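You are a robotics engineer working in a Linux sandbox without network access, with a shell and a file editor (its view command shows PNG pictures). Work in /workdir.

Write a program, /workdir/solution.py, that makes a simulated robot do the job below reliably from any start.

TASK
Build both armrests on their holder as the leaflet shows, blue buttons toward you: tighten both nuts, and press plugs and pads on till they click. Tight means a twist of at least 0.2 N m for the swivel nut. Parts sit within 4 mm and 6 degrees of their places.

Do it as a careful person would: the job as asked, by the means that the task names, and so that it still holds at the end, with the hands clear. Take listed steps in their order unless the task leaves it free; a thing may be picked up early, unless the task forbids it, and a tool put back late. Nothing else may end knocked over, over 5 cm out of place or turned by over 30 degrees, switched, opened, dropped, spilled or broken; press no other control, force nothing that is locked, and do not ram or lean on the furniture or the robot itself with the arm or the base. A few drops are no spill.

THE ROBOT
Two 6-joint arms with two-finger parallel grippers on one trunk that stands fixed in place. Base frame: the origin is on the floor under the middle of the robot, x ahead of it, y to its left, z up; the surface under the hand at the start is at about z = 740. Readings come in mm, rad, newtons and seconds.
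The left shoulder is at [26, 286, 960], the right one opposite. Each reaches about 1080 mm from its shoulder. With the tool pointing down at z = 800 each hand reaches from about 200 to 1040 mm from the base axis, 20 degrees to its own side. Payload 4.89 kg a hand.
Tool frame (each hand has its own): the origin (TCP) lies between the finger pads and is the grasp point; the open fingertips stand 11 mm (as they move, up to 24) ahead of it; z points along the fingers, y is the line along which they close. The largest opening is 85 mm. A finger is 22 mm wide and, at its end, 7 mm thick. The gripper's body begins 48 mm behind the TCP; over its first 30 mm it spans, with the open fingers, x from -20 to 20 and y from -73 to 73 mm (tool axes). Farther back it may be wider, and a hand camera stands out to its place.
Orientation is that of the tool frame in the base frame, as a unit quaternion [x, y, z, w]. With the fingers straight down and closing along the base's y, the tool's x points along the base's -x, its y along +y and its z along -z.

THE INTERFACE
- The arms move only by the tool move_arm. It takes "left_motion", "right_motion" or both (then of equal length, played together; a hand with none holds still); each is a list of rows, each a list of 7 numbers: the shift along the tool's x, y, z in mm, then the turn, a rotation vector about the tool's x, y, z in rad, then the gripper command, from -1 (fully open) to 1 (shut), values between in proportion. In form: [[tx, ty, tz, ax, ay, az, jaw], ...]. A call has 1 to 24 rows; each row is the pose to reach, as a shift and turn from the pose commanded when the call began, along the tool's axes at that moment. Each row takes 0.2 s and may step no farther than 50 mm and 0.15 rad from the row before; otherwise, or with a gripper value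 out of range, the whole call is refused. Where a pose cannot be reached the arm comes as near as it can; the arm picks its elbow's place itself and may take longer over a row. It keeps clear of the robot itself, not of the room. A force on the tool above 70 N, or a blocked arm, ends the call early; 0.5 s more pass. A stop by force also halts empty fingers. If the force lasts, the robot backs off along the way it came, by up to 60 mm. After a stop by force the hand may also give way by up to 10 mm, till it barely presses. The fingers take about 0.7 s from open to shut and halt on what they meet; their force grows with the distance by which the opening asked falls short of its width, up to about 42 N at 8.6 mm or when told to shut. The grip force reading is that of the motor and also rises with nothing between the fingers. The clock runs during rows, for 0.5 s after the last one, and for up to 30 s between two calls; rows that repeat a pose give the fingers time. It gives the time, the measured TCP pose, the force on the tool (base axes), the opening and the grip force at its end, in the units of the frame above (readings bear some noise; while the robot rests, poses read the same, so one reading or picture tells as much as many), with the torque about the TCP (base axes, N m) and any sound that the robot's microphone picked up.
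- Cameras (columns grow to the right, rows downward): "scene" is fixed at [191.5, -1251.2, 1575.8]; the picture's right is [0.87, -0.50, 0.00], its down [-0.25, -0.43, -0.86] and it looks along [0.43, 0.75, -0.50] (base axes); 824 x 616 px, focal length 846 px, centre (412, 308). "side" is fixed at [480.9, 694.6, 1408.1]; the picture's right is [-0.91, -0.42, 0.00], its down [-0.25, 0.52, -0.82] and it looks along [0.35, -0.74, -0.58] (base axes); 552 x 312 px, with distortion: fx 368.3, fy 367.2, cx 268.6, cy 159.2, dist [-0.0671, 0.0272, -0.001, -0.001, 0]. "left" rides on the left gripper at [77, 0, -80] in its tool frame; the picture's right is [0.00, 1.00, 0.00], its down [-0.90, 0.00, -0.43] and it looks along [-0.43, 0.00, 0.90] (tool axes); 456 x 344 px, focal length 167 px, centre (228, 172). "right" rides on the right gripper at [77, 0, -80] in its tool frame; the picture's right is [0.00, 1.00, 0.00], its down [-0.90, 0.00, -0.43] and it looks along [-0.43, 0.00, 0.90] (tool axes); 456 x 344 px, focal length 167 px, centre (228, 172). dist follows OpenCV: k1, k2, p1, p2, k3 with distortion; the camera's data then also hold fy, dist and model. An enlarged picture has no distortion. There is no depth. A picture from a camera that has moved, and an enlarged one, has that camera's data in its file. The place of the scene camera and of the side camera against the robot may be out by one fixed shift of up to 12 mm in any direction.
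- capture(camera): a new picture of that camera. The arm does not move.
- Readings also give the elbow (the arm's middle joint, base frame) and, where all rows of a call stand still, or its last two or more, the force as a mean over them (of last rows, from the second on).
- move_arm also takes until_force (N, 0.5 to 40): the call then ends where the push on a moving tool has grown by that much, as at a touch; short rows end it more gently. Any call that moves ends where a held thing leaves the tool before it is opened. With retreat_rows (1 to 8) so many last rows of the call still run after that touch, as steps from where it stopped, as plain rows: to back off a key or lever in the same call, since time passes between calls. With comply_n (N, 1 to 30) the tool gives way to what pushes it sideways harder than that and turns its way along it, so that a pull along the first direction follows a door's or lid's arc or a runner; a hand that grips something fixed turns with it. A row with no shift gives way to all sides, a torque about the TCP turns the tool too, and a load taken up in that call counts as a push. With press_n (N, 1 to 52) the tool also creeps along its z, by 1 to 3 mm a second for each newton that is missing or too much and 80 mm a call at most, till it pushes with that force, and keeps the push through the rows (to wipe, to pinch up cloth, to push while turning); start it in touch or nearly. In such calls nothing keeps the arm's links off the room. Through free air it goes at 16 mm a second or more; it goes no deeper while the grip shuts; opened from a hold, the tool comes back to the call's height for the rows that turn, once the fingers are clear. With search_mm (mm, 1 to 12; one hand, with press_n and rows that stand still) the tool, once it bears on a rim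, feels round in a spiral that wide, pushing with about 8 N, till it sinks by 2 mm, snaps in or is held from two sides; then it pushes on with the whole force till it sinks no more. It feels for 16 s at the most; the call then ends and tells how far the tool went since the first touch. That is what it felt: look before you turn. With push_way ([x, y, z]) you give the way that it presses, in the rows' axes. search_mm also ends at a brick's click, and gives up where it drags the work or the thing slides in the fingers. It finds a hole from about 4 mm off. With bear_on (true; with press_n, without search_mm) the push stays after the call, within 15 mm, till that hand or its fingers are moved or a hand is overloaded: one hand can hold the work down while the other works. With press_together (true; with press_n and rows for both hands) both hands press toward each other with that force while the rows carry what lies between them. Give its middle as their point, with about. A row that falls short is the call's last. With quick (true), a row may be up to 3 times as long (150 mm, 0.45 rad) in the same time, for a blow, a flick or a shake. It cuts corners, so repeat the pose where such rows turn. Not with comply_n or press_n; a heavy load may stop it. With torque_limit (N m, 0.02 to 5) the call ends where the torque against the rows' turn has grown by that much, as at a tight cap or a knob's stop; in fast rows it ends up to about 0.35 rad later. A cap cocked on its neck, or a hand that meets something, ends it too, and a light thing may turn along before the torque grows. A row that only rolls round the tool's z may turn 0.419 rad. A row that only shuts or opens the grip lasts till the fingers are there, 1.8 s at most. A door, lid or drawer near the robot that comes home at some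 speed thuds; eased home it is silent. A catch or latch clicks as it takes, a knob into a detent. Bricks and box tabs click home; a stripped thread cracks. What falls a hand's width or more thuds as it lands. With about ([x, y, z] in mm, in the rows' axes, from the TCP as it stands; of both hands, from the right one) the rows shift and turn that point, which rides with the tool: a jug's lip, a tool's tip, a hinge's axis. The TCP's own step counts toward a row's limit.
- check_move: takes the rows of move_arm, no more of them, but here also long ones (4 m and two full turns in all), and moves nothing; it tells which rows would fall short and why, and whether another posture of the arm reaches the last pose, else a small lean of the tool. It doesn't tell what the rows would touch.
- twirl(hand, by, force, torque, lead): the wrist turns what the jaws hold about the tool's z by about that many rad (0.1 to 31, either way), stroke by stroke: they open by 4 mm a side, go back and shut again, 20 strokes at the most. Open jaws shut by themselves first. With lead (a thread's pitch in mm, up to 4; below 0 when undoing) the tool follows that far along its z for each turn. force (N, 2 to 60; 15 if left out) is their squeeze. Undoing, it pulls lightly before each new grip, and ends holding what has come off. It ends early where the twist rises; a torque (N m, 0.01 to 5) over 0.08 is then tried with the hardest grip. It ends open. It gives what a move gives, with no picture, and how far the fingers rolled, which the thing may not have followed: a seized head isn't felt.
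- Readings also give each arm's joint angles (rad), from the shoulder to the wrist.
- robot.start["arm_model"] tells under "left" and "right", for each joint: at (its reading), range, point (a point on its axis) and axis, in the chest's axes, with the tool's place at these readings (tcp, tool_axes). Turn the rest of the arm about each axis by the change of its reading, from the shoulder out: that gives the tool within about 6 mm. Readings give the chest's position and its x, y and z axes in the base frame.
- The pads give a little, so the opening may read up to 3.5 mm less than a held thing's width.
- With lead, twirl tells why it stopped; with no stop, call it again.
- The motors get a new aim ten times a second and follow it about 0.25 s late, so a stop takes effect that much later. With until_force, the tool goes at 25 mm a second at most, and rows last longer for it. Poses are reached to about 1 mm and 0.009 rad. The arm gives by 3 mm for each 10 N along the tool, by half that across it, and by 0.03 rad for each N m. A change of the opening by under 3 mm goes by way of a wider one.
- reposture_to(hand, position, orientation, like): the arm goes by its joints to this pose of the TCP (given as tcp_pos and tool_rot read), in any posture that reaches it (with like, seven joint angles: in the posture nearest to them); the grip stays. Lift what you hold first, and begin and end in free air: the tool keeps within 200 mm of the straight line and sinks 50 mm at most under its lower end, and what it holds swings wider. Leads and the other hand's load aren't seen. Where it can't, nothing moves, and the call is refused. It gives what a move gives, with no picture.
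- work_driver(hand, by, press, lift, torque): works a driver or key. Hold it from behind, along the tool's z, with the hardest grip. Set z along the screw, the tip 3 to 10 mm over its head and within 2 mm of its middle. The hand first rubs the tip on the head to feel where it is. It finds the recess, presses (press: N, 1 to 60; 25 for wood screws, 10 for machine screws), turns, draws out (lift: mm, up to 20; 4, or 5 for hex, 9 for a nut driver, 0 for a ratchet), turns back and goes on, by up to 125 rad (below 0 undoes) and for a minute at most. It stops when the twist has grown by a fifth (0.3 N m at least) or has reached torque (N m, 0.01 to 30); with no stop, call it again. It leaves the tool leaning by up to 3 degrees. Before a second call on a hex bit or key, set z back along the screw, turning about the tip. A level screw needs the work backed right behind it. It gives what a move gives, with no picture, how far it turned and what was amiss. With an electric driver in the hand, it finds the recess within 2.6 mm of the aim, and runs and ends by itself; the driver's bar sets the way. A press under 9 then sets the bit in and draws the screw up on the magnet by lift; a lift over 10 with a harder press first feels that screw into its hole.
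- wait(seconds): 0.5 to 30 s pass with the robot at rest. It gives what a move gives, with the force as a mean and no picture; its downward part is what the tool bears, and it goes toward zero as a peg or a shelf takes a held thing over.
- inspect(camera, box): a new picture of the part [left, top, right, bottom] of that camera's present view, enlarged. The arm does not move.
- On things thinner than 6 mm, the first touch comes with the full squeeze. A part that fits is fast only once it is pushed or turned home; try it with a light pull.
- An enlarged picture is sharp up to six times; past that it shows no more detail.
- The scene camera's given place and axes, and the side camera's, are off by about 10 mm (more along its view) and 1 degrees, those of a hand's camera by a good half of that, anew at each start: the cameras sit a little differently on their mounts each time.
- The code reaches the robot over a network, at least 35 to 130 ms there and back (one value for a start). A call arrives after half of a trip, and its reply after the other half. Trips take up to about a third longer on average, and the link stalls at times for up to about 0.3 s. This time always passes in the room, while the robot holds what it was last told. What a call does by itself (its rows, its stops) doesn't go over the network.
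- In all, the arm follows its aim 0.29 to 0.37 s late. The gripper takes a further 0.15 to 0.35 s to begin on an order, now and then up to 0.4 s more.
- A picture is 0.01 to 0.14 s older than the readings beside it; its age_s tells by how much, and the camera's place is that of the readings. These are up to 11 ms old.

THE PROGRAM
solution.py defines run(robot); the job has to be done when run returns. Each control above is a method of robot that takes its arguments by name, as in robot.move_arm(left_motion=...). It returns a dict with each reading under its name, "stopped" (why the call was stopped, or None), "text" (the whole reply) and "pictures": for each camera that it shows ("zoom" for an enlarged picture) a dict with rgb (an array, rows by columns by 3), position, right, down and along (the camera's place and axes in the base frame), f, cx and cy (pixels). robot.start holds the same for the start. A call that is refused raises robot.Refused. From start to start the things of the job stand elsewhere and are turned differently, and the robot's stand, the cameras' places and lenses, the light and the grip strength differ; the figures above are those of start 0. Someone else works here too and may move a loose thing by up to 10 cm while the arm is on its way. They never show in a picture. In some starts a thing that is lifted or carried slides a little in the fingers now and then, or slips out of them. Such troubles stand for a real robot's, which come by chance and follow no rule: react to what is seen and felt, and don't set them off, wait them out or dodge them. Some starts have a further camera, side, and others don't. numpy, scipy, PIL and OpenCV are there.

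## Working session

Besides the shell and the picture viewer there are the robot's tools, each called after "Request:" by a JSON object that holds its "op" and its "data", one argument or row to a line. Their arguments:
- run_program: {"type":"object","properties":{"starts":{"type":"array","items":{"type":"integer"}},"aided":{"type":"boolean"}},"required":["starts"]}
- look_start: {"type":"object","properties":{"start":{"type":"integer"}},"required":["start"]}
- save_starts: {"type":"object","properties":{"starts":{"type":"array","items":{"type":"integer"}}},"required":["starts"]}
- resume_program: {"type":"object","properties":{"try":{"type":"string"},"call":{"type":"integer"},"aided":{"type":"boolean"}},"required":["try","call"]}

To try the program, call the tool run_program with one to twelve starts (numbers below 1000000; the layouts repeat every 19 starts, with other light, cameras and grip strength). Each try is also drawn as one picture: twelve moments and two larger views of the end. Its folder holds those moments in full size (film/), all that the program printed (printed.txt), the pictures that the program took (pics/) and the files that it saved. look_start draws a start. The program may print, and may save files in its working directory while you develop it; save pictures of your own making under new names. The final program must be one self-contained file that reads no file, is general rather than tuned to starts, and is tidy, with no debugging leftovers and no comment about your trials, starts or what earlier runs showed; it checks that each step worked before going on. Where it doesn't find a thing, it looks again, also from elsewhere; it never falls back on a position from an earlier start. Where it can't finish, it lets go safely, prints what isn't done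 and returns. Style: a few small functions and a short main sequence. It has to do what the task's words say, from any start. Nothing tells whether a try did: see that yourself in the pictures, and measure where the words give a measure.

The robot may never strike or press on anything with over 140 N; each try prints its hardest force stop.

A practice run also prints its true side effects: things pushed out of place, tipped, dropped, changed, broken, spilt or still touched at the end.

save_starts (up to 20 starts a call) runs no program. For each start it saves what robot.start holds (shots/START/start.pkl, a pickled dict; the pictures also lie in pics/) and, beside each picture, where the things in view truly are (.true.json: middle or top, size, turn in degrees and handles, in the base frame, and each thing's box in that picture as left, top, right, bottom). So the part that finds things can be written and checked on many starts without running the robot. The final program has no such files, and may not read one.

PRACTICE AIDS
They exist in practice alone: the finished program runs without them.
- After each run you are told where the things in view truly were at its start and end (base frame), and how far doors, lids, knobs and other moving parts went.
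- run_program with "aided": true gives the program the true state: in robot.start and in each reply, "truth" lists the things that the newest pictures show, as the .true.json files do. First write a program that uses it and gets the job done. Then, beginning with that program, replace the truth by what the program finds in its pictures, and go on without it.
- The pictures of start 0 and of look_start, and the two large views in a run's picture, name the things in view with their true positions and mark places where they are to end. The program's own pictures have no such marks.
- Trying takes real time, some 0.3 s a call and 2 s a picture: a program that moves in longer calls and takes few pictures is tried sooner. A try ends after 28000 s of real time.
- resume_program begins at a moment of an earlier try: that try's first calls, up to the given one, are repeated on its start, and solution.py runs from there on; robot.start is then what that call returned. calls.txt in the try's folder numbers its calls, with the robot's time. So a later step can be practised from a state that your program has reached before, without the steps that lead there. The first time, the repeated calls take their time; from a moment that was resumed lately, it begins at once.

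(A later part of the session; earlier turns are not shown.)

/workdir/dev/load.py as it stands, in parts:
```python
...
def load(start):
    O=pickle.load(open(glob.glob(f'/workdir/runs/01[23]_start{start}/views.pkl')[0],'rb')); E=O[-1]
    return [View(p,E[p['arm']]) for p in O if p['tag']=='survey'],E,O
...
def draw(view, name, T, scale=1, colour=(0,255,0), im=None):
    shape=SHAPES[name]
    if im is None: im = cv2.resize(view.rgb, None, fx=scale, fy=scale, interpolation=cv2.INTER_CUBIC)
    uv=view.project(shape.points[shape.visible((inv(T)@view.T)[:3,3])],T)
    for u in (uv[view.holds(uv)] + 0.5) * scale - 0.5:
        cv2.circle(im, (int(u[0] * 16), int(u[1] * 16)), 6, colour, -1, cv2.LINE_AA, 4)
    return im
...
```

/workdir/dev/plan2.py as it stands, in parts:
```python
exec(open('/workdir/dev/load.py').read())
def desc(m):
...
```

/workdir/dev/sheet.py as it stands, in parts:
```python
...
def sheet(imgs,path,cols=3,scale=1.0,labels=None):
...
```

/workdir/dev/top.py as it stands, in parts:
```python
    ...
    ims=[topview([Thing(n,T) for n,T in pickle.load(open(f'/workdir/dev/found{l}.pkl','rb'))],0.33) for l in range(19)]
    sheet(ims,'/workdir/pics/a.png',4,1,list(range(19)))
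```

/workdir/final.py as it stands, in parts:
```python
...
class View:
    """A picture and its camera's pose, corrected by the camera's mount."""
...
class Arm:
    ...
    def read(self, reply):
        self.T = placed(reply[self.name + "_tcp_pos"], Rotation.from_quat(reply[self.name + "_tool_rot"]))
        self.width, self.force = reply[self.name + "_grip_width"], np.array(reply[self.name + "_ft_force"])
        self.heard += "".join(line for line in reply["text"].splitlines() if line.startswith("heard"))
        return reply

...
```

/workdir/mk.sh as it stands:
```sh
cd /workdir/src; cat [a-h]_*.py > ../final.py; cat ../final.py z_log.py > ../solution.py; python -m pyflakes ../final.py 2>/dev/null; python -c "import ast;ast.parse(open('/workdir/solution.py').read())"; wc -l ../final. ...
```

```bash
cd /workdir; export OMP_NUM_THREADS=1 OPENBLAS_NUM_THREADS=1; cat > dev/v.py <<'EOF'
exec(open('/workdir/dev/load.py').read())
# usage: v.py RUN idx... [-raw] [-cN]
args=[a for a in sys.argv[1:] if not a.startswith('-')]; ims=[];lab=[]
for a in args:
    if not a.replace(':','').isdigit(): O=pickle.load(open(glob.glob(f'/workdir/runs/{a}')[0]+'/views.pkl','rb')); continue
    for i in (range(*map(int,a.split(':'))) if ':' in a else [int(a)]):
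        p=O[i]; v=View(p,p['mount']); im=v.rgb.copy()
        if '-raw' not in sys.argv:
            for n,T in p['fits']: draw(v,n,T,im=im)
        ims.append(im); lab.append(f"{i} {p['tag']} {p['t']:.0f}")
cols=next((int(a[2:]) for a in sys.argv if a.startswith('-c')),3)
sheet(ims,'/workdir/pics/a.png',cols,1,lab)
EOF
grep 'held [0-9]\|close [0-9]' runs/018_start21/log.txt | awk '{$1="";printf "%s;", $0} NR%2==0{print ""}' | cut -c1-120; grep -B3 'enter False' runs/018_start19/log.txt runs/018_start21/log.txt | grep 'lower' | cut -c15-90; python dev/v.py 018_start19 30 31 35 39 83 91
```

```text
 close 24 [ 1.1 -0.7 0. -0. ] 0.62; held 25 [ 0.1 -0.9 1. -0.1 0. 0.2];
 close 26 [ 0.7 -0.6 0. 0.1] 0.62; held 27 [-0.3 -0.5 0.4 -0.1 0.1 0. ];
 close 28 [ 0.6 0.1 0. -0.7] 0.47; held 29 [-1.8 -0.9 2.7 0.3 0.4 -0.2];
 close 32 [-0.1 -0.5 0. 0.6] 0.48; held 33 [ 0.2 -1.2 -0.3 -0.1 -0.8 -0. ];
 close 36 [-0.3 0.6 0. -0. ] 0.38; held 37 [-0.4 -1.1 0.7 0. 0.5 -0.2];
 close 40 [-0.3 -1. 0. -0.4] 0.37; held 41 [-0.1 -0.8 0.8 0.2 0.3 0.1];
 close 44 [-0.2 -0.5 0. -0.4] 0.44; held 45 [-0.9 -1.1 0.8 0. 0.6 -0.2];
 close 48 [-0.2 1. 0. 0.6] 0.43; held 49 [ 0.5 -1.3 -0.4 -0.3 0.5 0. ];
 close 52 [-0. -0.6 0. -0. ] 0.64; held 53 [-0.8 -1.2 0.8 0.2 -0.2 -0.7];
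 close 56 [-0.1 -1.4 0. 0. ] 0.63; held 57 [ 0.2 -1.6 -0.9 -0.8 0.9 -0.3];
 held 58 [ 0.2 0.3 -0.8 0.2 0.4 -1.7]; held 59 [-0.5 -0.3 -0.1 0.7 -1.1 -4. ];
 close 62 [-0.6 -0.1 0. -1.4] 0.42; close 70 [-0.1 -0.2 -0. 0.4] 0.41;
 held 71 [-0.7 -0.6 0.4 -0.2 0.5 0.1]; close 74 [-1.3 -0.7 0. -0.9] 0.37;
 held 75 [-0.5 -0.8 1. 0.4 0.2 -0.2]; close 78 [-0.1 -0.6 0. 0. ] 0.52;
 held 79 [ 0.2 -0.8 0.7 0. -0. -0.1]; close 82 [ 0.1 -1.2 0. 0. ] 0.49;
 held 83 [ 0.2 -1.2 -0.5 -0.1 -0.1 -0.2]; close 86 [-1.1 1.1 0. -0.2] 0.39;
 held 87 [ 0.5 -1.4 0.8 -0.2 -0.1 -0.1]; close 88 [ 0.6 -0.4 0. -0. ] 0.41;
 held 89 [-0.1 -0.5 -0.2 0.1 0.4 0.1]; close 92 [-0.3 0. 0. -0.2] 0.42;
 held 93 [ 0.6 -1.3 3.8 -0.2 -0.1 0.2]; close 96 [-0.1 -0.7 0. 0. ] 0.37;
 held 97 [-1.2 -1. 0.8 -0. 0.3 0.2]; close 100 [ 0.5 -1.2 0. 0. ] 0.33;
 held 101 [ 0.2 -1.1 -0.3 -0. 1.4 -0.1]; close 104 [ 0.3 -0.6 0. 0. ] 0.36;
 held 105 [ 0.5 -1.1 0.7 -0. 0.1 -0.1]; close 110 [ 0. -1. 0. 0.] 0.39;
 held 111 [ 0. -1. 0.6 0.1 0. 0.1]; close 116 [ 0.5 -0.3 0. 0.1] 0.64;
 held 117 [-0.1 -0.8 7.8 -0. 0.6 0.1]; close 120 [ 0.6 -0.3 0. 0.1] 0.67;
 held 121 [-0.4 -1.1 1.2 0.1 0.6 0.1];
19/log.txt-276#120     lower 3.7 [0.3 0.2] F [-0.3 -0.1  0.2] stop
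19/log.txt-281#124     lower 3.3 [ 0.4 -0.1] F [-0.4  0.2  1.1] stop
19/log.txt-632#282     lower 3.7 [-0.   0.4] F [ 0.8  0.7 -0.7] stop
19/log.txt-881#399     lower 5.0 [-0.4 -0.6] F [-0.4 -0.6 -1. ] stop
19/log.txt-886#402     lower 4.8 [ 0.3 -0.5] F [-0.6  0.8  0.6] stop
19/log.txt-990#450     lower 5.0 [-0.4  0.4] F [0.6 0.  0.4] stop
19/log.txt-1228#484     lower 5.6 [ 0.2 -0.1] F [ 0.  -0.4  1.4] stop
21/log.txt-550#242     lower 7.8 [ 0.2 -0.4] F [ 0.1 -0.7  1.6] stop
21/log.txt-555#247     lower 8.0 [-0.5 -0.2] F [ 0.7  0.  -2.6] stop
21/log.txt-559#250     lower 7.8 [-0.1 -0.2] F [ 0.2 -0.6 -1.7] stop
21/log.txt-566#257     lower 8.1 [-0.4  0.3] F [ 0.2  0.3 -1.9] stop
21/log.txt-574#264     lower 8.8 [0.2 0. ] F [ 0.3 -0.4 -2. ] stop
21/log.txt-581#271     lower 8.7 [0.1 0.1] F [-0.6  0.2 -1.6] stop
21/log.txt-585#275     lower 8.5 [ 0.5 -0.2] F [-0.2  0.2 -2.3] stop
21/log.txt-590#279     lower 8.6 [ 0.1 -0.4] F [-0.5  0.4 -3.1] stop
21/log.txt-595#284     lower 8.7 [0.2 0.4] F [-0.2  0.2 -1.5] stop
```

View /workdir/pics/a.png

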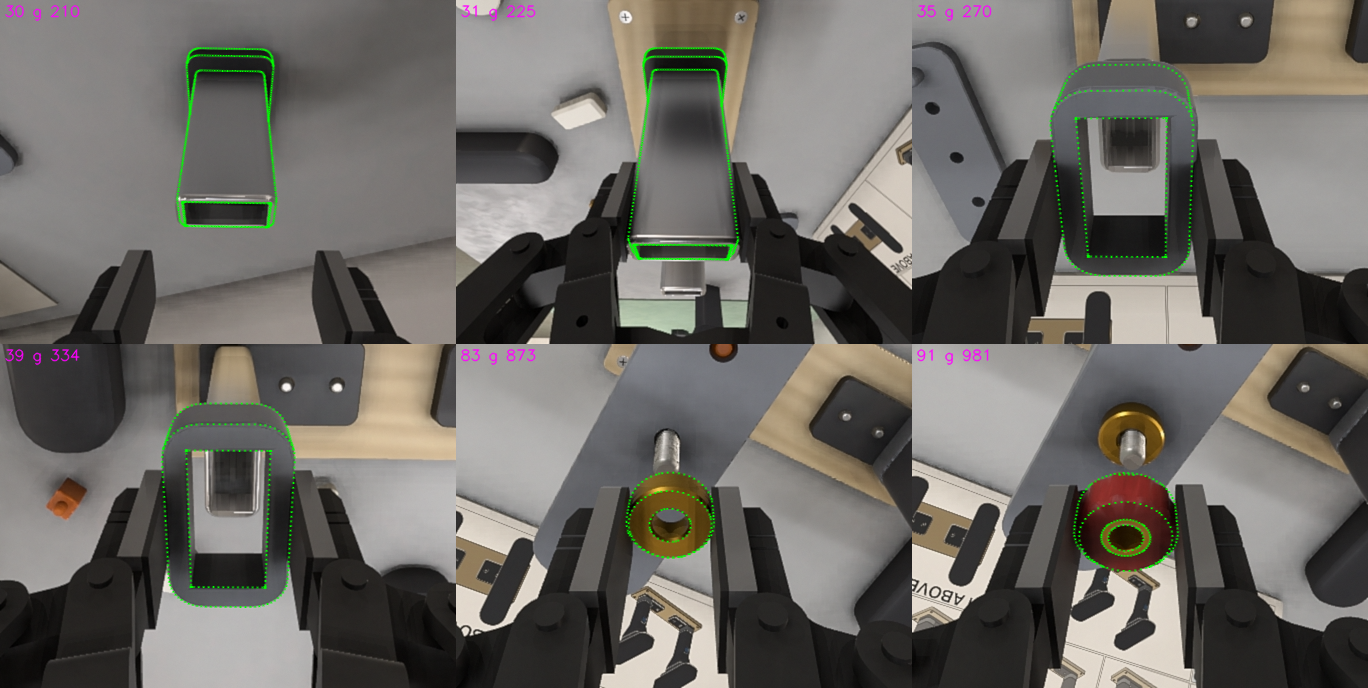

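```bash
cd /workdir; export OMP_NUM_THREADS=1 OPENBLAS_NUM_THREADS=1; grep 'cal ' runs/018_start21/log.txt; awk -F'#' '$1>=425 && $1<=623' runs/018_start21/log.txt | grep -v lower | cut -c1-170; python dev/v.py 018_start21 50 51 57 58 59 60
```

```text
22#11 cal right [ 750.  -160.6  739.7   -0. ] 0.56 [-0.6 -1.5 -4.4 -0.6 -0.  -0.1]
43#21 cal left [ 750.  -160.3  739.7    0.2] 0.5 [-3.8  4.8  6.8 -0.2  0.6 -0.4]
428#184   close 48 [-0.2  1.   0.   0.6] 0.43
435#187   took w 23.2 40.4
439#189   held 49 [ 0.5 -1.3 -0.4 -0.3  0.5  0. ]
448#195     left [750.5 -64.4 889.1] w 23.1  ['heard: snap'] 
448#195     press 25 True [750.5 -64.4 889.1] F [-2.1  1.5 25.5]
448#195   enter True [0. 0.] at [ 0.4 -0.9  1.2 -0.3 -0.3 -0. ] F [-2.1  1.5 25.5]
460#201   seen 50 plug [-0.3  0.2  0.2 -0.3] 0.2 [ 749.9  -65.   853.9 -178.6]
460#201   seen 50 plug [-0.4  0.2  0.  -0.3] 0.2 [ 749.9  -65.   853.7 -178.7]
460#201 == sleeve -1 cpu 92
460#201 put_on sleeve arm-1 cost 7 w46 L0/0 from [ 647.7 -628.1  739.7  110.6    0.     0. ] to [ 750.3 -256.2  777.7   -0.4]
474#207   close 52 [-0.  -0.6  0.  -0. ] 0.64
482#210   took w 45.6 41.0
490#213   held 53 [-0.8 -1.2  0.8  0.2 -0.2 -0.7]
496#216   enter True [0. 0.] at [-0.   0.1 87.6 -0.1 -0.  -0. ] F [-0.6  0.2 -2. ]
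514#224   seen 54 sleeve [-0.2  0.3 -0.7 -0.1] 0.52 [ 750.1 -255.9  777.    -0.5]
514#224   seen 54 sleeve [-0.3  0.2  0.  -0.3] 0.5 [ 750.  -256.1  777.7   -0.6]
514#224 == sleeve 1 cpu 95
514#224 put_on sleeve arm1 cost 11 w46 L0/0 from [974.7 289.8 739.7  78.6   0.    0. ] to [749.9 -65.  777.7   1.3]
526#229   close 56 [-0.1 -1.4  0.   0. ] 0.63
534#232   took w 46.3 40.6
541#235   held 57 [ 0.2 -1.6 -0.9 -0.8  0.9 -0.3]
550#243   enter False [0. 0.] at [  0.2  -0.5 101.4  -0.3   0.1   0. ] F [-0.9  0.6 -2.6]
556#248   enter False [0. 0.] at [  0.1  -0.5 100.6   0.2  -0.4  -0.2] F [ 0.1 -0.5 -1.9]
560#251   enter False [1.5 0. ] at [  1.2  -0.5 100.3  -0.3   0.2  -0.1] F [ 0.6  0.3 -2. ]
567#258   enter False [-1.5  0. ] at [ -1.2   0.4 100.6  -0.3  -0.3   0.1] F [-1.  -0.3 -1.6]
568#260   held 58 [ 0.2  0.3 -0.8  0.2  0.4 -1.7]
574#265   enter False [0. 0.] at [ -0.9  -0.4 101.4  -0.1  -0.1   0.1] F [ 1.   0.9 -2.6]
582#272   enter False [0.  1.5] at [  0.1   1.5 101.2  -0.1   0.   -0. ] F [-0.1  0.5 -1.9]
586#276   enter False [ 0.  -1.5] at [  0.3  -1.8 101.2  -0.1   0.   -0. ] F [ 0.5  0.1 -1.3]
591#280   enter False [2.5 0. ] at [  2.8  -0.6 101.2  -0.1   0.   -0. ] F [ 0.4 -0.3 -1.1]
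596#285   enter False [-2.5  0. ] at [ -2.2   0.6 101.4  -0.1   0.   -0. ] F [ 0.3 -0.3 -2.4]
598#287   held 59 [-0.5 -0.3 -0.1  0.7 -1.1 -4. ]
605#292   enter True [0. 0.] at [ 0.  -1.6 88.9 -0.3 -0.2  0.1] F [ 0.3 -1.3 -1.6]
623#300   seen 60 sleeve [0.8 0.4 0.2 0.1] 0.47 [750.7 -64.6 777.9   1.4]
623#300   seen 60 sleeve [0.9 0.4 0.  0. ] 0.46 [750.9 -64.6 777.7   1.4]
623#300 == latch -1 cpu 98
623#300 put_on latch arm-1 cost 11 w16 L0/0 from [ 566.7 -402.   739.7   64.1    0.     0. ] to [ 713.  -255.7  892.7   89.4]
```

View /workdir/pics/a.png

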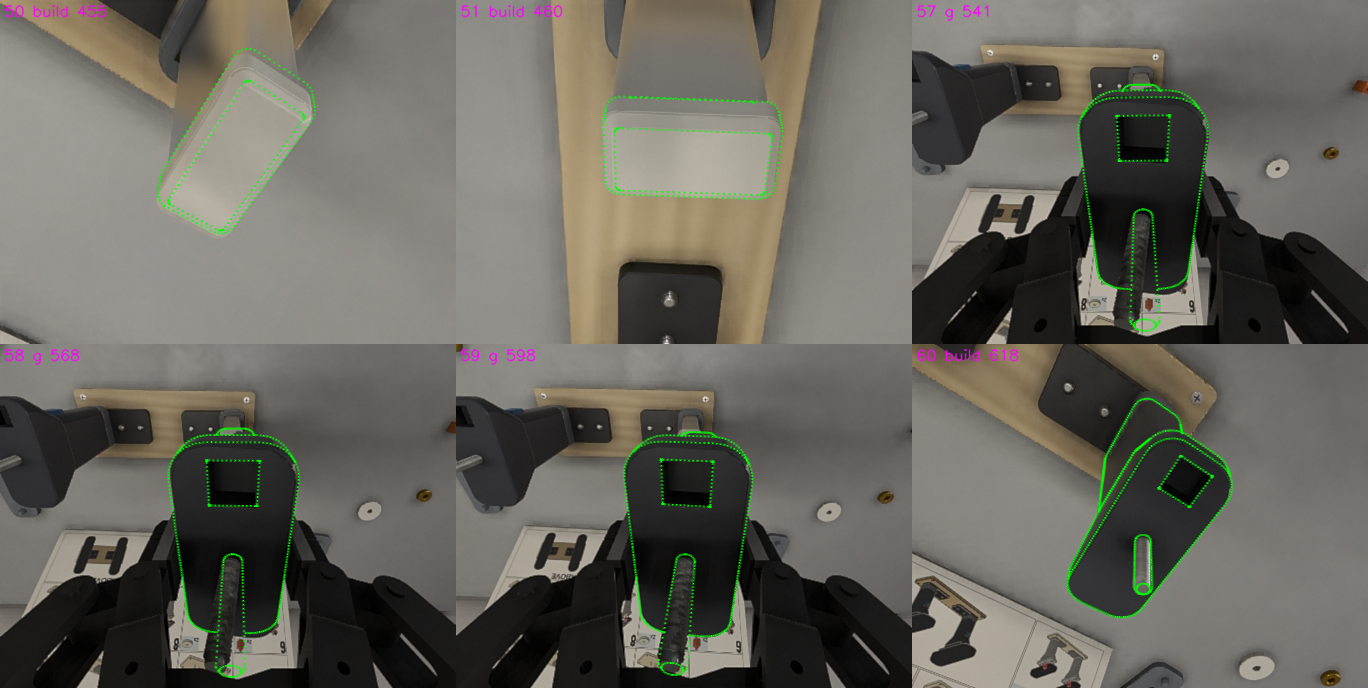

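```bash
cd /workdir; ls; ls src dev runs | head -100; wc -l src/*; df -h . | tail -1
```

```text
dev
final.py
mk.sh
pics
runs
shots
solution.py
src
start0
dev:
allv.py
ba0.py
base0.py
cal0.py
cal1.py
cam.py
col.py
ed.py
find1.py
fix0r.npy
found0.pkl
found1.pkl
found10.pkl
found11.pkl
found12.pkl
found13.pkl
found14.pkl
found15.pkl
found16.pkl
found17.pkl
found18.pkl
found2.pkl
found3.pkl
found4.pkl
found5.pkl
found6.pkl
found7.pkl
found8.pkl
found9.pkl
held.py
lay.py
leaf.py
leaf2.py
load.py
log.sh
m0r.npy
m1r.npy
o1.py
o2.py
orth0.py
plan1.py
plan2.py
q.py
shapefit.py
shapefit2.py
sheet.py
showpics.py
th.py
top.py
v.py
vis.py

runs:
002_start0
003_start0
005_start0
006_start0
007_start0
008_start0
009_start0
010_start0
011_start19
011_start38
012_start57
012_start58
012_start59
012_start60
012_start61
012_start62
012_start63
012_start64
012_start65
012_start66
013_start67
013_start68
013_start69
013_start70
013_start71
013_start72
013_start73
013_start74
013_start75
014_start19
014_start38
014_start76
014_start95
015_start19
016_start19
017_start19
018_start19
018_start21

src:
a_geo.py
b_parts.py
c_view.py
d_arm.py
e_find.py
f_plan.py
  123 src/a_geo.py
   69 src/b_parts.py
  150 src/c_view.py
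  173 src/d_arm.py
   72 src/e_find.py
  133 src/f_plan.py
  165 src/g_bench.py
  315 src/h_job.py
  106 src/m0.py
   72 src/t4.py
   96 src/t_m2.py
   84 src/t_m3.py
  135 src/t_mech.py
   36 src/t_survey.py
  131 src/v0.py
   54 src/z_log.py
 1914 total
/dev/vda        252G  2.3G   79G   3% /
```

```bash
cd /workdir/src; cat mk.sh; cat a_geo.py b_parts.py c_view.py
```

```text
"""Builds two armrests on their holder. Lengths are in mm, angles in degrees, poses are 4 x 4 matrices."""
from contextlib import contextmanager, suppress
from dataclasses import dataclass
from functools import lru_cache
from itertools import product

import cv2
import numpy as np
from numpy.linalg import inv, norm
from scipy.ndimage import maximum_filter
from scipy.spatial.transform import Rotation

TABLE = 739.7


class Setback(Exception):
    """A step went otherwise than planned: the robot has to look again before it goes on."""


# ---------------------------------------------------------------- geometry

def pose(x=0.0, y=0.0, z=0.0, yaw=0.0, pitch=0.0, roll=0.0):
    angles = np.radians([yaw, pitch, roll])
    (a, b, c), (u, v, w) = np.cos(angles), np.sin(angles)
    return np.array([[a * b, a * v * w - u * c, a * v * c + u * w, x],
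                     [u * b, u * v * w + a * c, u * v * c - a * w, y],
                     [-v, b * w, b * c, z], [0, 0, 0, 1]])


def apply(T, points):
    return np.asarray(points) @ T[:3, :3].T + T[:3, 3]


def raised(T, height):
    return pose(z=height) @ T


def unit(v):
    return v / (norm(v, axis=-1, keepdims=True) + 1e-9)


def twist(T):
    """Shift and rotation vector of a pose."""
    return np.r_[T[:3, 3], Rotation.from_matrix(T[:3, :3]).as_rotvec()]


def placed(position, rotation):
    T = np.eye(4)
    T[:3, 3], T[:3, :3] = position, rotation.as_matrix()
    return T


def between(A, B, share):
    step = share * twist(inv(A) @ B)
    return A @ placed(step[:3], Rotation.from_rotvec(step[3:]))


def ring(z, length, width=None, radius=None, x=0.0, y=0.0):
    """The 28 corners of a level rounded rectangle or circle."""
    width = width or length
    radius = radius or width / 2
    angle = np.radians(np.repeat([0, 90, 180, 270], 7) + np.tile(np.linspace(0.5, 89.5, 7), 4))
    c, s = np.cos(angle), np.sin(angle)
    return np.c_[x + np.sign(c) * (length / 2 - radius) + radius * c,
                 y + np.sign(s) * (width / 2 - radius) + radius * s, np.full(28, z)]


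def block(bottom, top, length, width=None, radius=None, x=0.0, y=0.0, bevel=0.0):
    width = width or length
    radius = radius or width / 2
    rings = [ring(z, length, width, radius, x, y) for z in (bottom, top - bevel)]
    if bevel:
        rings.append(ring(top, length - 2 * bevel, width - 2 * bevel, max(radius - bevel, 0.3), x, y))
    return rings


class Shape:
    """Convex solids, each a stack of rings, and marks: the rims of holes in faces that look up."""

    def __init__(self, solids, marks=(), sharp=True):
        edges, self.solids = [], []
        cap = np.tile([0, 0, 1.0], (1, 28, 1))
        for k, rings in enumerate(solids):
            V = np.array(rings)
            W = np.roll(V, -1, 1)
            side = unit(np.cross(W[:-1] - V[:-1] + W[1:] - V[1:], V[1:] - V[:-1]))
            N = np.concatenate([-cap, side, cap])
            flags = np.zeros((len(V), 28, 2)) + [0, k]
            edges.append(np.dstack([V[:-1], V[1:], side, np.roll(side, 1, 1), flags[1:]]))
            flags[-1, :, 0] = sharp
            edges.append(np.dstack([V, W, N[:-1], N[1:], flags]))
            D = (N * np.concatenate([V[:1], V[:-1], V[-1:]])).sum(-1)
            self.solids.append((N.reshape(-1, 3)[27:-27], D.ravel()[27:-27], V.reshape(-1, 3)))
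        edges += [np.c_[m, np.roll(m, -1, 0), cap[0], cap[0], np.tile([2, -1], (28, 1))] for m in marks]
        E = np.concatenate([e.reshape(-1, 14) for e in edges])
        length = norm(E[:, 3:6] - E[:, :3], axis=1)
        count = np.ceil(length / 1.5).astype(int).clip(1)
        share = np.concatenate([(np.arange(n) + 0.5) / n for n in count])[:, None]
        E = np.repeat(E, count, 0)
        self.points = E[:, :3] * (1 - share) + E[:, 3:6] * share
        self.tangent, self.sides = unit(E[:, 3:6] - E[:, :3]), (E[:, 6:9], E[:, 9:12])
        self.crease, self.owner = E[:, 12], E[:, 13]
        self.weight = np.repeat(length / count, count) * np.maximum(self.crease, 1)
        self.half = np.ptp(self.points, axis=0) / 2
        self.middle = self.points.min(0) + self.half
        self.radius = norm(self.points - self.middle, axis=1).max()
        self.skin = self.points[np.unique(np.round(self.points / 12), axis=0, return_index=True)[1]]

    def visible(self, eye):
        """Indices of the edge points that are seen from the eye."""
        sight = eye - self.points
        first, second = ((sight * side).sum(1) > 0 for side in self.sides)
        seen = np.flatnonzero((first != second) | (second & (self.crease > 0)))
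        for k, (N, D, _) in enumerate(self.solids):
            rate = sight[seen] @ N.T + 1e-9
            t = (D - 0.3 - self.points[seen] @ N.T) / rate
            hidden = np.where(rate < 0, t, 0).max(1).clip(0) < np.where(rate > 0, t, 1).min(1)
            seen = seen[~hidden | (self.owner[seen] == k)]
        return seen

    def distance(self, points):
        return np.min([(points @ N.T - D).max(1) for N, D, _ in self.solids], axis=0)


SHAPES = dict(
    holder=Shape([block(0, 11.2, 100, 254, 6)] + [block(11.2, 26, 8, y=y, bevel=2) for y in (-65, -37, 37, 65)],
                 [ring(12, 8.2, x=x, y=y) for x in (-39, 39) for y in (-116, 116)]),
    leaflet=Shape([[ring(0, 200, 420, 0.1, x=100), ring(257, 0.4, 420, 0.1, x=148.5)]]),
    column=Shape([block(0, 9, 49.8, 90.8, 7, y=-26.5), block(9, 112, 40.2, 19.7, 3.3, bevel=2.3)],
                 [ring(112, 34.8, 14.6, 0.1), ring(9, 9.1, y=-30), ring(9, 9.1, y=-58)]),
    collar=Shape([block(0, 15.3, 57.5, 33.7, 9.7)], [ring(15.3, 43.2, 21.2, 0.1)]),
    plug=Shape([block(9.7, 21, 44.8, 22.9, 4.1, bevel=2.9), block(0, 9.7, 33.9, 13.8, 1)]),
    sleeve=Shape([block(0, 76, 57, 35.3, 10),
                  [ring(76, 57, 35.3, 10), ring(113.5, 103.4, 45.4, 13.8), ring(122.7, 103.4, 45.4, 13.8)],
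                  block(122.7, 162, 8, bevel=1)], [ring(123, 17.6, 17.6, 0.1, x=-36.8)]),
    latch=Shape([block(1.2, 18.8, 15.7, 15.7, 1.3), block(18.8, 27, 7.9, bevel=1.4)]),
    disc=Shape([block(0.4, 7.1, 40)], [ring(7.1, 8.9)]),
    plate=Shape([block(0.3, 9.3, 149.3, 47.4, 14.6)] + [block(9.3, 18.3, 10, x=x, bevel=1.6) for x in (-60, 60)],
                [ring(9.3, 8.8, x=x) for x in (-37, 0, 37)]),
    spacer=Shape([block(0, 7.3, 22, bevel=0.6)], [ring(7.3, 10.4)]),
    nut=Shape([block(4.3, 13.7, 25.7, bevel=1.4), block(0, 4.3, 18.4)], [ring(13.7, 8.6), ring(13.7, 12.1)]),
    pad=Shape([[ring(z, 215 - 2 * inset, 57 - 2 * inset, 25 - inset) for z, inset in ((1, 0), (23.5, 0), (28, 3.5), (31.5, 11))]],
              sharp=False),
)


@dataclass
class Kind:
    """What is known of a kind of part besides its shape."""
    turns: int      # how many turns about its upright axis leave it looking the same
    tint: tuple     # lightness, redness and yellowness against the table
    base: str       # the part that it is lined up with
    height: float   # of its underside over the table, once in place
    entry: float    # how far it sinks from the first touch
    pinches: tuple  # x and z of the point pinched, turn of the closing line, width, depth of the fingertips
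    falls: tuple    # pitch and roll of the ways in which it may lie besides upright
    drop: float = 0.0   # how far over its place the fingers have to let it go
    ahead: float = 0.0  # its place along x, from the armrest's axis


ROUND = 24
SIDES = ((0, 90), (0, -90), (90, 0), (-90, 0))
KINDS = dict(
    column=Kind(1, (-0.65, 0, 0), "holder", 12, 14,
                ((0, 90, 0, 20, 16), (0, 90, 90, 40, 16), (0, 52, 0, 20, 12), (0, 52, 90, 40, 10)),
                ((93, 0), (-93, 0), (0, -95), (0, 121))),
    collar=Kind(2, (-0.4, 0, 0), "column", 22, 102, ((0, 8, 0, 34, 5), (0, 8, 90, 58, 5)), SIDES[::2], drop=34),
    plug=Kind(2, (0.3, 0, 0), "column", 114, 10, ((0, 15, 0, 23, 4.5), (0, 15, 90, 45, 4.5)), (*SIDES[::2], (0, 180))),
    sleeve=Kind(1, (-0.6, 0, 0), "plug", 38, 97,
                ((0, 116, 0, 46, 18), (0, 55, 0, 35.5, 10), (0, 48, 90, 57.5, 10), (0, 144, 0, 8, 10), (0, 144, 90, 8, 10)),
                ((0, 92.6), (0, -92.6), (101.6, 0), (-101.6, 0))),
    latch=Kind(4, (-0.4, 0.43, 0.42), "sleeve", 149.5, 12.5, ((0, 14, 0, 16, 3.5), (0, 14, 90, 16, 3.5)), SIDES[:1],
               drop=3.5, ahead=-37),
    disc=Kind(ROUND, (0.25, 0, 0), "sleeve", 162, 38, ((0, 6, 0, 40, 4.5),), SIDES[:1]),
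    plate=Kind(2, (-0.2, 0, -0.04), "sleeve", 170, 30,
               (*((x, 7, 0, 48, 5.5) for x in (0, -30, 30)), *((x, 14.5, 90, 10, 4) for x in (-60, 60))),
               ((0, 180), (0, 157), (0, 90))),
    spacer=Kind(ROUND, (-0.2, 0.17, 0.55), "plate", 180, 20, ((0, 6, 0, 22, 4.5),), SIDES[:1]),
    nut=Kind(ROUND, (-0.45, 0.62, 0.09), "plate", 194.5, 5.5, ((0, 10, 0, 25.5, 5.5),), ((0, 90), (0, 180))),
    pad=Kind(2, (-0.75, 0, 0), "plate", 180, 9.5,
             tuple((x, z, 0, 58, depth) for x in (0, -40, 40) for z, depth in ((14, 10), (21, 7))), ((0, 180), (0, 90))),
)


@dataclass(eq=False)
class Thing:
    name: str
    T: np.ndarray

    @property
    def middle(self):
        return apply(self.T, SHAPES[self.name].middle)

# ---------------------------------------------------------------- seeing

def edge_field(rgb):
    """Edge strength, with the edge's direction doubled, as two channels."""
    rgb = rgb.astype(np.float32)
    grey = rgb.mean(2, keepdims=True)
    smooth = cv2.GaussianBlur(grey + 2 * (rgb - grey), (0, 0), 0.8)
    Z = ((cv2.Scharr(smooth, -1, 1, 0) + 1j * cv2.Scharr(smooth, -1, 0, 1)) ** 2).mean(-1) / 1024
    Z /= (cv2.GaussianBlur(grey, (0, 0), 8) + 30) ** 2
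    Z /= (np.abs(Z) + 0.02 ** 2) ** 0.8
    Z = np.dstack([Z.real, Z.imag]).astype(np.float32)
    return 2.5 * (Z - cv2.GaussianBlur(Z, (0, 0), 3))


def doubled(normal):
    return np.c_[normal[:, 0] ** 2 - normal[:, 1] ** 2, 2 * normal[:, 0] * normal[:, 1]]


class View:
    """A picture and its camera's pose, corrected by the camera's mount."""

    def __init__(self, picture, mount):
        axes = np.array([picture["right"], picture["down"], picture["along"]]).T
        self.given = placed(picture["position"], Rotation.from_matrix(axes))
        self.T = self.given @ mount
        self.focal, self.centre = picture["f"], np.array([picture["cx"], picture["cy"]]) - 0.5
        self.rgb = np.asarray(picture["rgb"])
        self.field, self.unknown = edge_field(self.rgb), np.ones(self.rgb.shape[:2], np.uint8)

    def project(self, points, T=np.eye(4)):
        q = apply(inv(self.T) @ T, points)
        return self.centre + self.focal * q[..., :2] / np.maximum(q[..., 2:], 1)

    def holds(self, pixels):
        return ((pixels > 3) & (pixels < np.array(self.rgb.shape[1::-1]) - 4)).all(-1)

    def shows(self, name, T):
        return self.holds(self.project(SHAPES[name].skin, T)).mean() > 0.3

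    def explain(self, thing):
        """Wipes out the edges of a known thing; of the leaflet, its drawings too."""
        shape = SHAPES[thing.name]
        pixels = self.project(shape.points[shape.visible((inv(thing.T) @ self.T)[:3, 3])], thing.T).round().astype(np.int32)
        if thing.name == "leaflet":
            cv2.fillConvexPoly(self.unknown, cv2.convexHull(pixels), 0)
        for pixel in pixels[self.holds(pixels)].tolist():
            cv2.circle(self.unknown, pixel, 2, 0, -1)
        self.field *= self.unknown[..., None]

    def match(self, shape, T, reach):
        """For the shape's visible edge points: the nearest picture edge, its normal, a weight and its strength."""
        seen = shape.visible((inv(T) @ self.T)[:3, 3])
        points = shape.points[seen]
        pixels = self.project(points, T)
        along = self.project(points + shape.tangent[seen], T) - pixels
        normal = unit(along) @ [[0, 1], [-1, 0]]
        steps = np.arange(-reach - 1, reach + 1.01, 0.2)
        probes = (pixels + steps[:, None, None] * normal).astype(np.float32)
        edge = (cv2.remap(self.field, probes, None, cv2.INTER_LINEAR) * doubled(normal)).sum(-1)
        peak = (edge[1:-1] > edge[:-2]) & (edge[1:-1] >= edge[2:])
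        edge = edge[1:-1] * peak * np.exp(-0.5 * (steps[1:-1, None] / reach) ** 2)
        weight = shape.weight[seen] * norm(along, axis=1) * self.holds(pixels) / 3
        return points, pixels + steps[edge.argmax(0) + 1, None] * normal, normal, weight, edge.max(0).clip(0, 1)


def refine(scene, sigma, reaches):
    """Fits x, of prior spread sigma, so that the (view, shape, pose) of scene(x) lie on the pictures' edges."""
    sigma = np.array(sigma, float)
    x, free = np.zeros(len(sigma)), np.flatnonzero(sigma)
    for reach in reaches:
        found = [view.match(shape, T, reach) for view, shape, T in scene(x)]

        def misfit(x):
            return np.concatenate([((view.project(points, T) - pixels) * normal).sum(1)
                                   for (view, _, T), (points, pixels, normal, _, _) in zip(scene(x), found)])

        length, strength = (np.concatenate([match[k] for match in found]) for k in (3, 4))
        error = misfit(x)
        slope = np.array([(misfit(x + d) - error) / 0.01 for d in 0.01 * np.eye(len(x))[free]])
        step, prior = np.zeros(len(free)), sigma[free] ** -2
        for _ in range(5):
            weighted = slope * length * strength / (1 + ((error + step @ slope) / (0.4 * reach)) ** 2)
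            step = -np.linalg.solve(weighted @ slope.T + np.diag(prior), weighted @ error + prior * x[free])
        x[free] += step
    return x, length @ strength / (length.sum() + 1e-9)


def fit(views, name, T, sigma, reaches=(6, 4, 2.5, 1.5, 1.5)):
    """Refines a thing's pose by shifts and turns in the base's axes; gives it with a score."""
    shape = SHAPES[name]
    pivot = pose(*apply(T, shape.middle))
    local = inv(pivot) @ T
    x, score = refine(lambda x: [(view, shape, pivot @ pose(*x) @ local) for view in views], sigma, reaches)
    return pivot @ pose(*x) @ local, score


def from_above(views, corner, size, cell, z):
    """The views' edges, laid on a level grid at height z and averaged."""
    total, count = np.zeros((*size, 2), np.float32), np.full(size, 0.3, np.float32)
    grid = np.dstack([corner + cell * np.indices(size)[::-1].transpose(1, 2, 0), np.full(size, z)])
    for view in views:
        pixels = view.project(grid).astype(np.float32)
        inside = view.holds(pixels)
        if inside.any():
            box = tuple(slice(i.min(), i.max() + 1) for i in np.nonzero(inside))
            blur = 0.4 * cell * view.focal / (view.T[2, 3] - z)
            flat = cv2.remap(cv2.GaussianBlur(view.rgb, (0, 0), blur), pixels[box], None, cv2.INTER_LINEAR,
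                             borderMode=cv2.BORDER_REPLICATE)
            unknown = cv2.remap(view.unknown, pixels[box], None, cv2.INTER_NEAREST)
            total[box] += edge_field(flat) * (inside[box] * unknown)[..., None]
            count += inside
    return total / count[..., None]


def candidates(views, name, rests, area, number):
    """The poses in the area at which the thing's outline, seen from above, matches best."""
    shape = SHAPES[name]
    cell = np.clip(shape.radius / 16, 1.5, 5)
    rim = int(shape.radius / cell) + 2
    rows, columns = ((area[1] - area[0])[::-1] / cell).astype(int)
    level = lru_cache(None)(lambda k: from_above(views, area[0] - rim * cell, (rows + 2 * rim, columns + 2 * rim),
                                                 cell, TABLE + 2 * cell * k))
    strength = lru_cache(None)(lambda k, turn: level(k) @ np.float32([np.cos(turn * np.pi / 6), np.sin(turn * np.pi / 6)]))
    best, which = np.zeros((rows, columns), np.float32), np.zeros((rows, columns), int)
    for index, rest in enumerate(rests):
        seen = shape.visible(apply(inv(rest), [0, 0, 3000]))
        along = shape.tangent[seen] @ rest[:2, :3].T
        weight = np.cumsum(shape.weight[seen] * norm(along, axis=1))
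        picks = np.searchsorted(weight, (np.arange(80) + 0.5) / 80 * weight[-1])
        total = np.zeros_like(best)
        for (x, y, z), (u, v) in zip(apply(rest, shape.points[seen[picks]]), along[picks]):
            edges = strength(round((z - TABLE) / (2 * cell)), round(np.arctan2(u, -v) * 12 / np.pi) % 12)
            total += edges[rim + round(y / cell):, rim + round(x / cell):][:rows, :columns]
        which[total > best] = index
        best = np.maximum(best, total)
    peaks = np.argwhere((best == maximum_filter(best, 11)) & (best > 0))
    peaks = sorted(peaks, key=lambda peak: -best[tuple(peak)])[:number]
    return [pose(*(area[0] + cell * peak[::-1])) @ rests[which[tuple(peak)]] for peak in peaks]


def colour(view, name, T):
    """A thing's lightness, redness and yellowness against the table around it."""
    mask = np.zeros(view.rgb.shape[:2], np.uint8)
    cv2.fillConvexPoly(mask, cv2.convexHull(view.project(SHAPES[name].solids[0][2], T).round().astype(np.int32)), 1)
    if not 0 < mask.mean() < 0.9:
        return np.zeros(3)
    inside, around = (np.log(view.rgb[where][::3] + 20.0) @ [[1 / 3, 1, 0], [1 / 3, -1, 1], [1 / 3, 0, -1]]
                      for where in (mask > 0, cv2.dilate(mask, np.ones((141, 141))) > mask))
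    return np.median(inside, 0) - np.r_[np.median(around[:, 0]), np.percentile(around[:, 1:], 25, axis=0)]cat: mk.sh: No such file or directory
```

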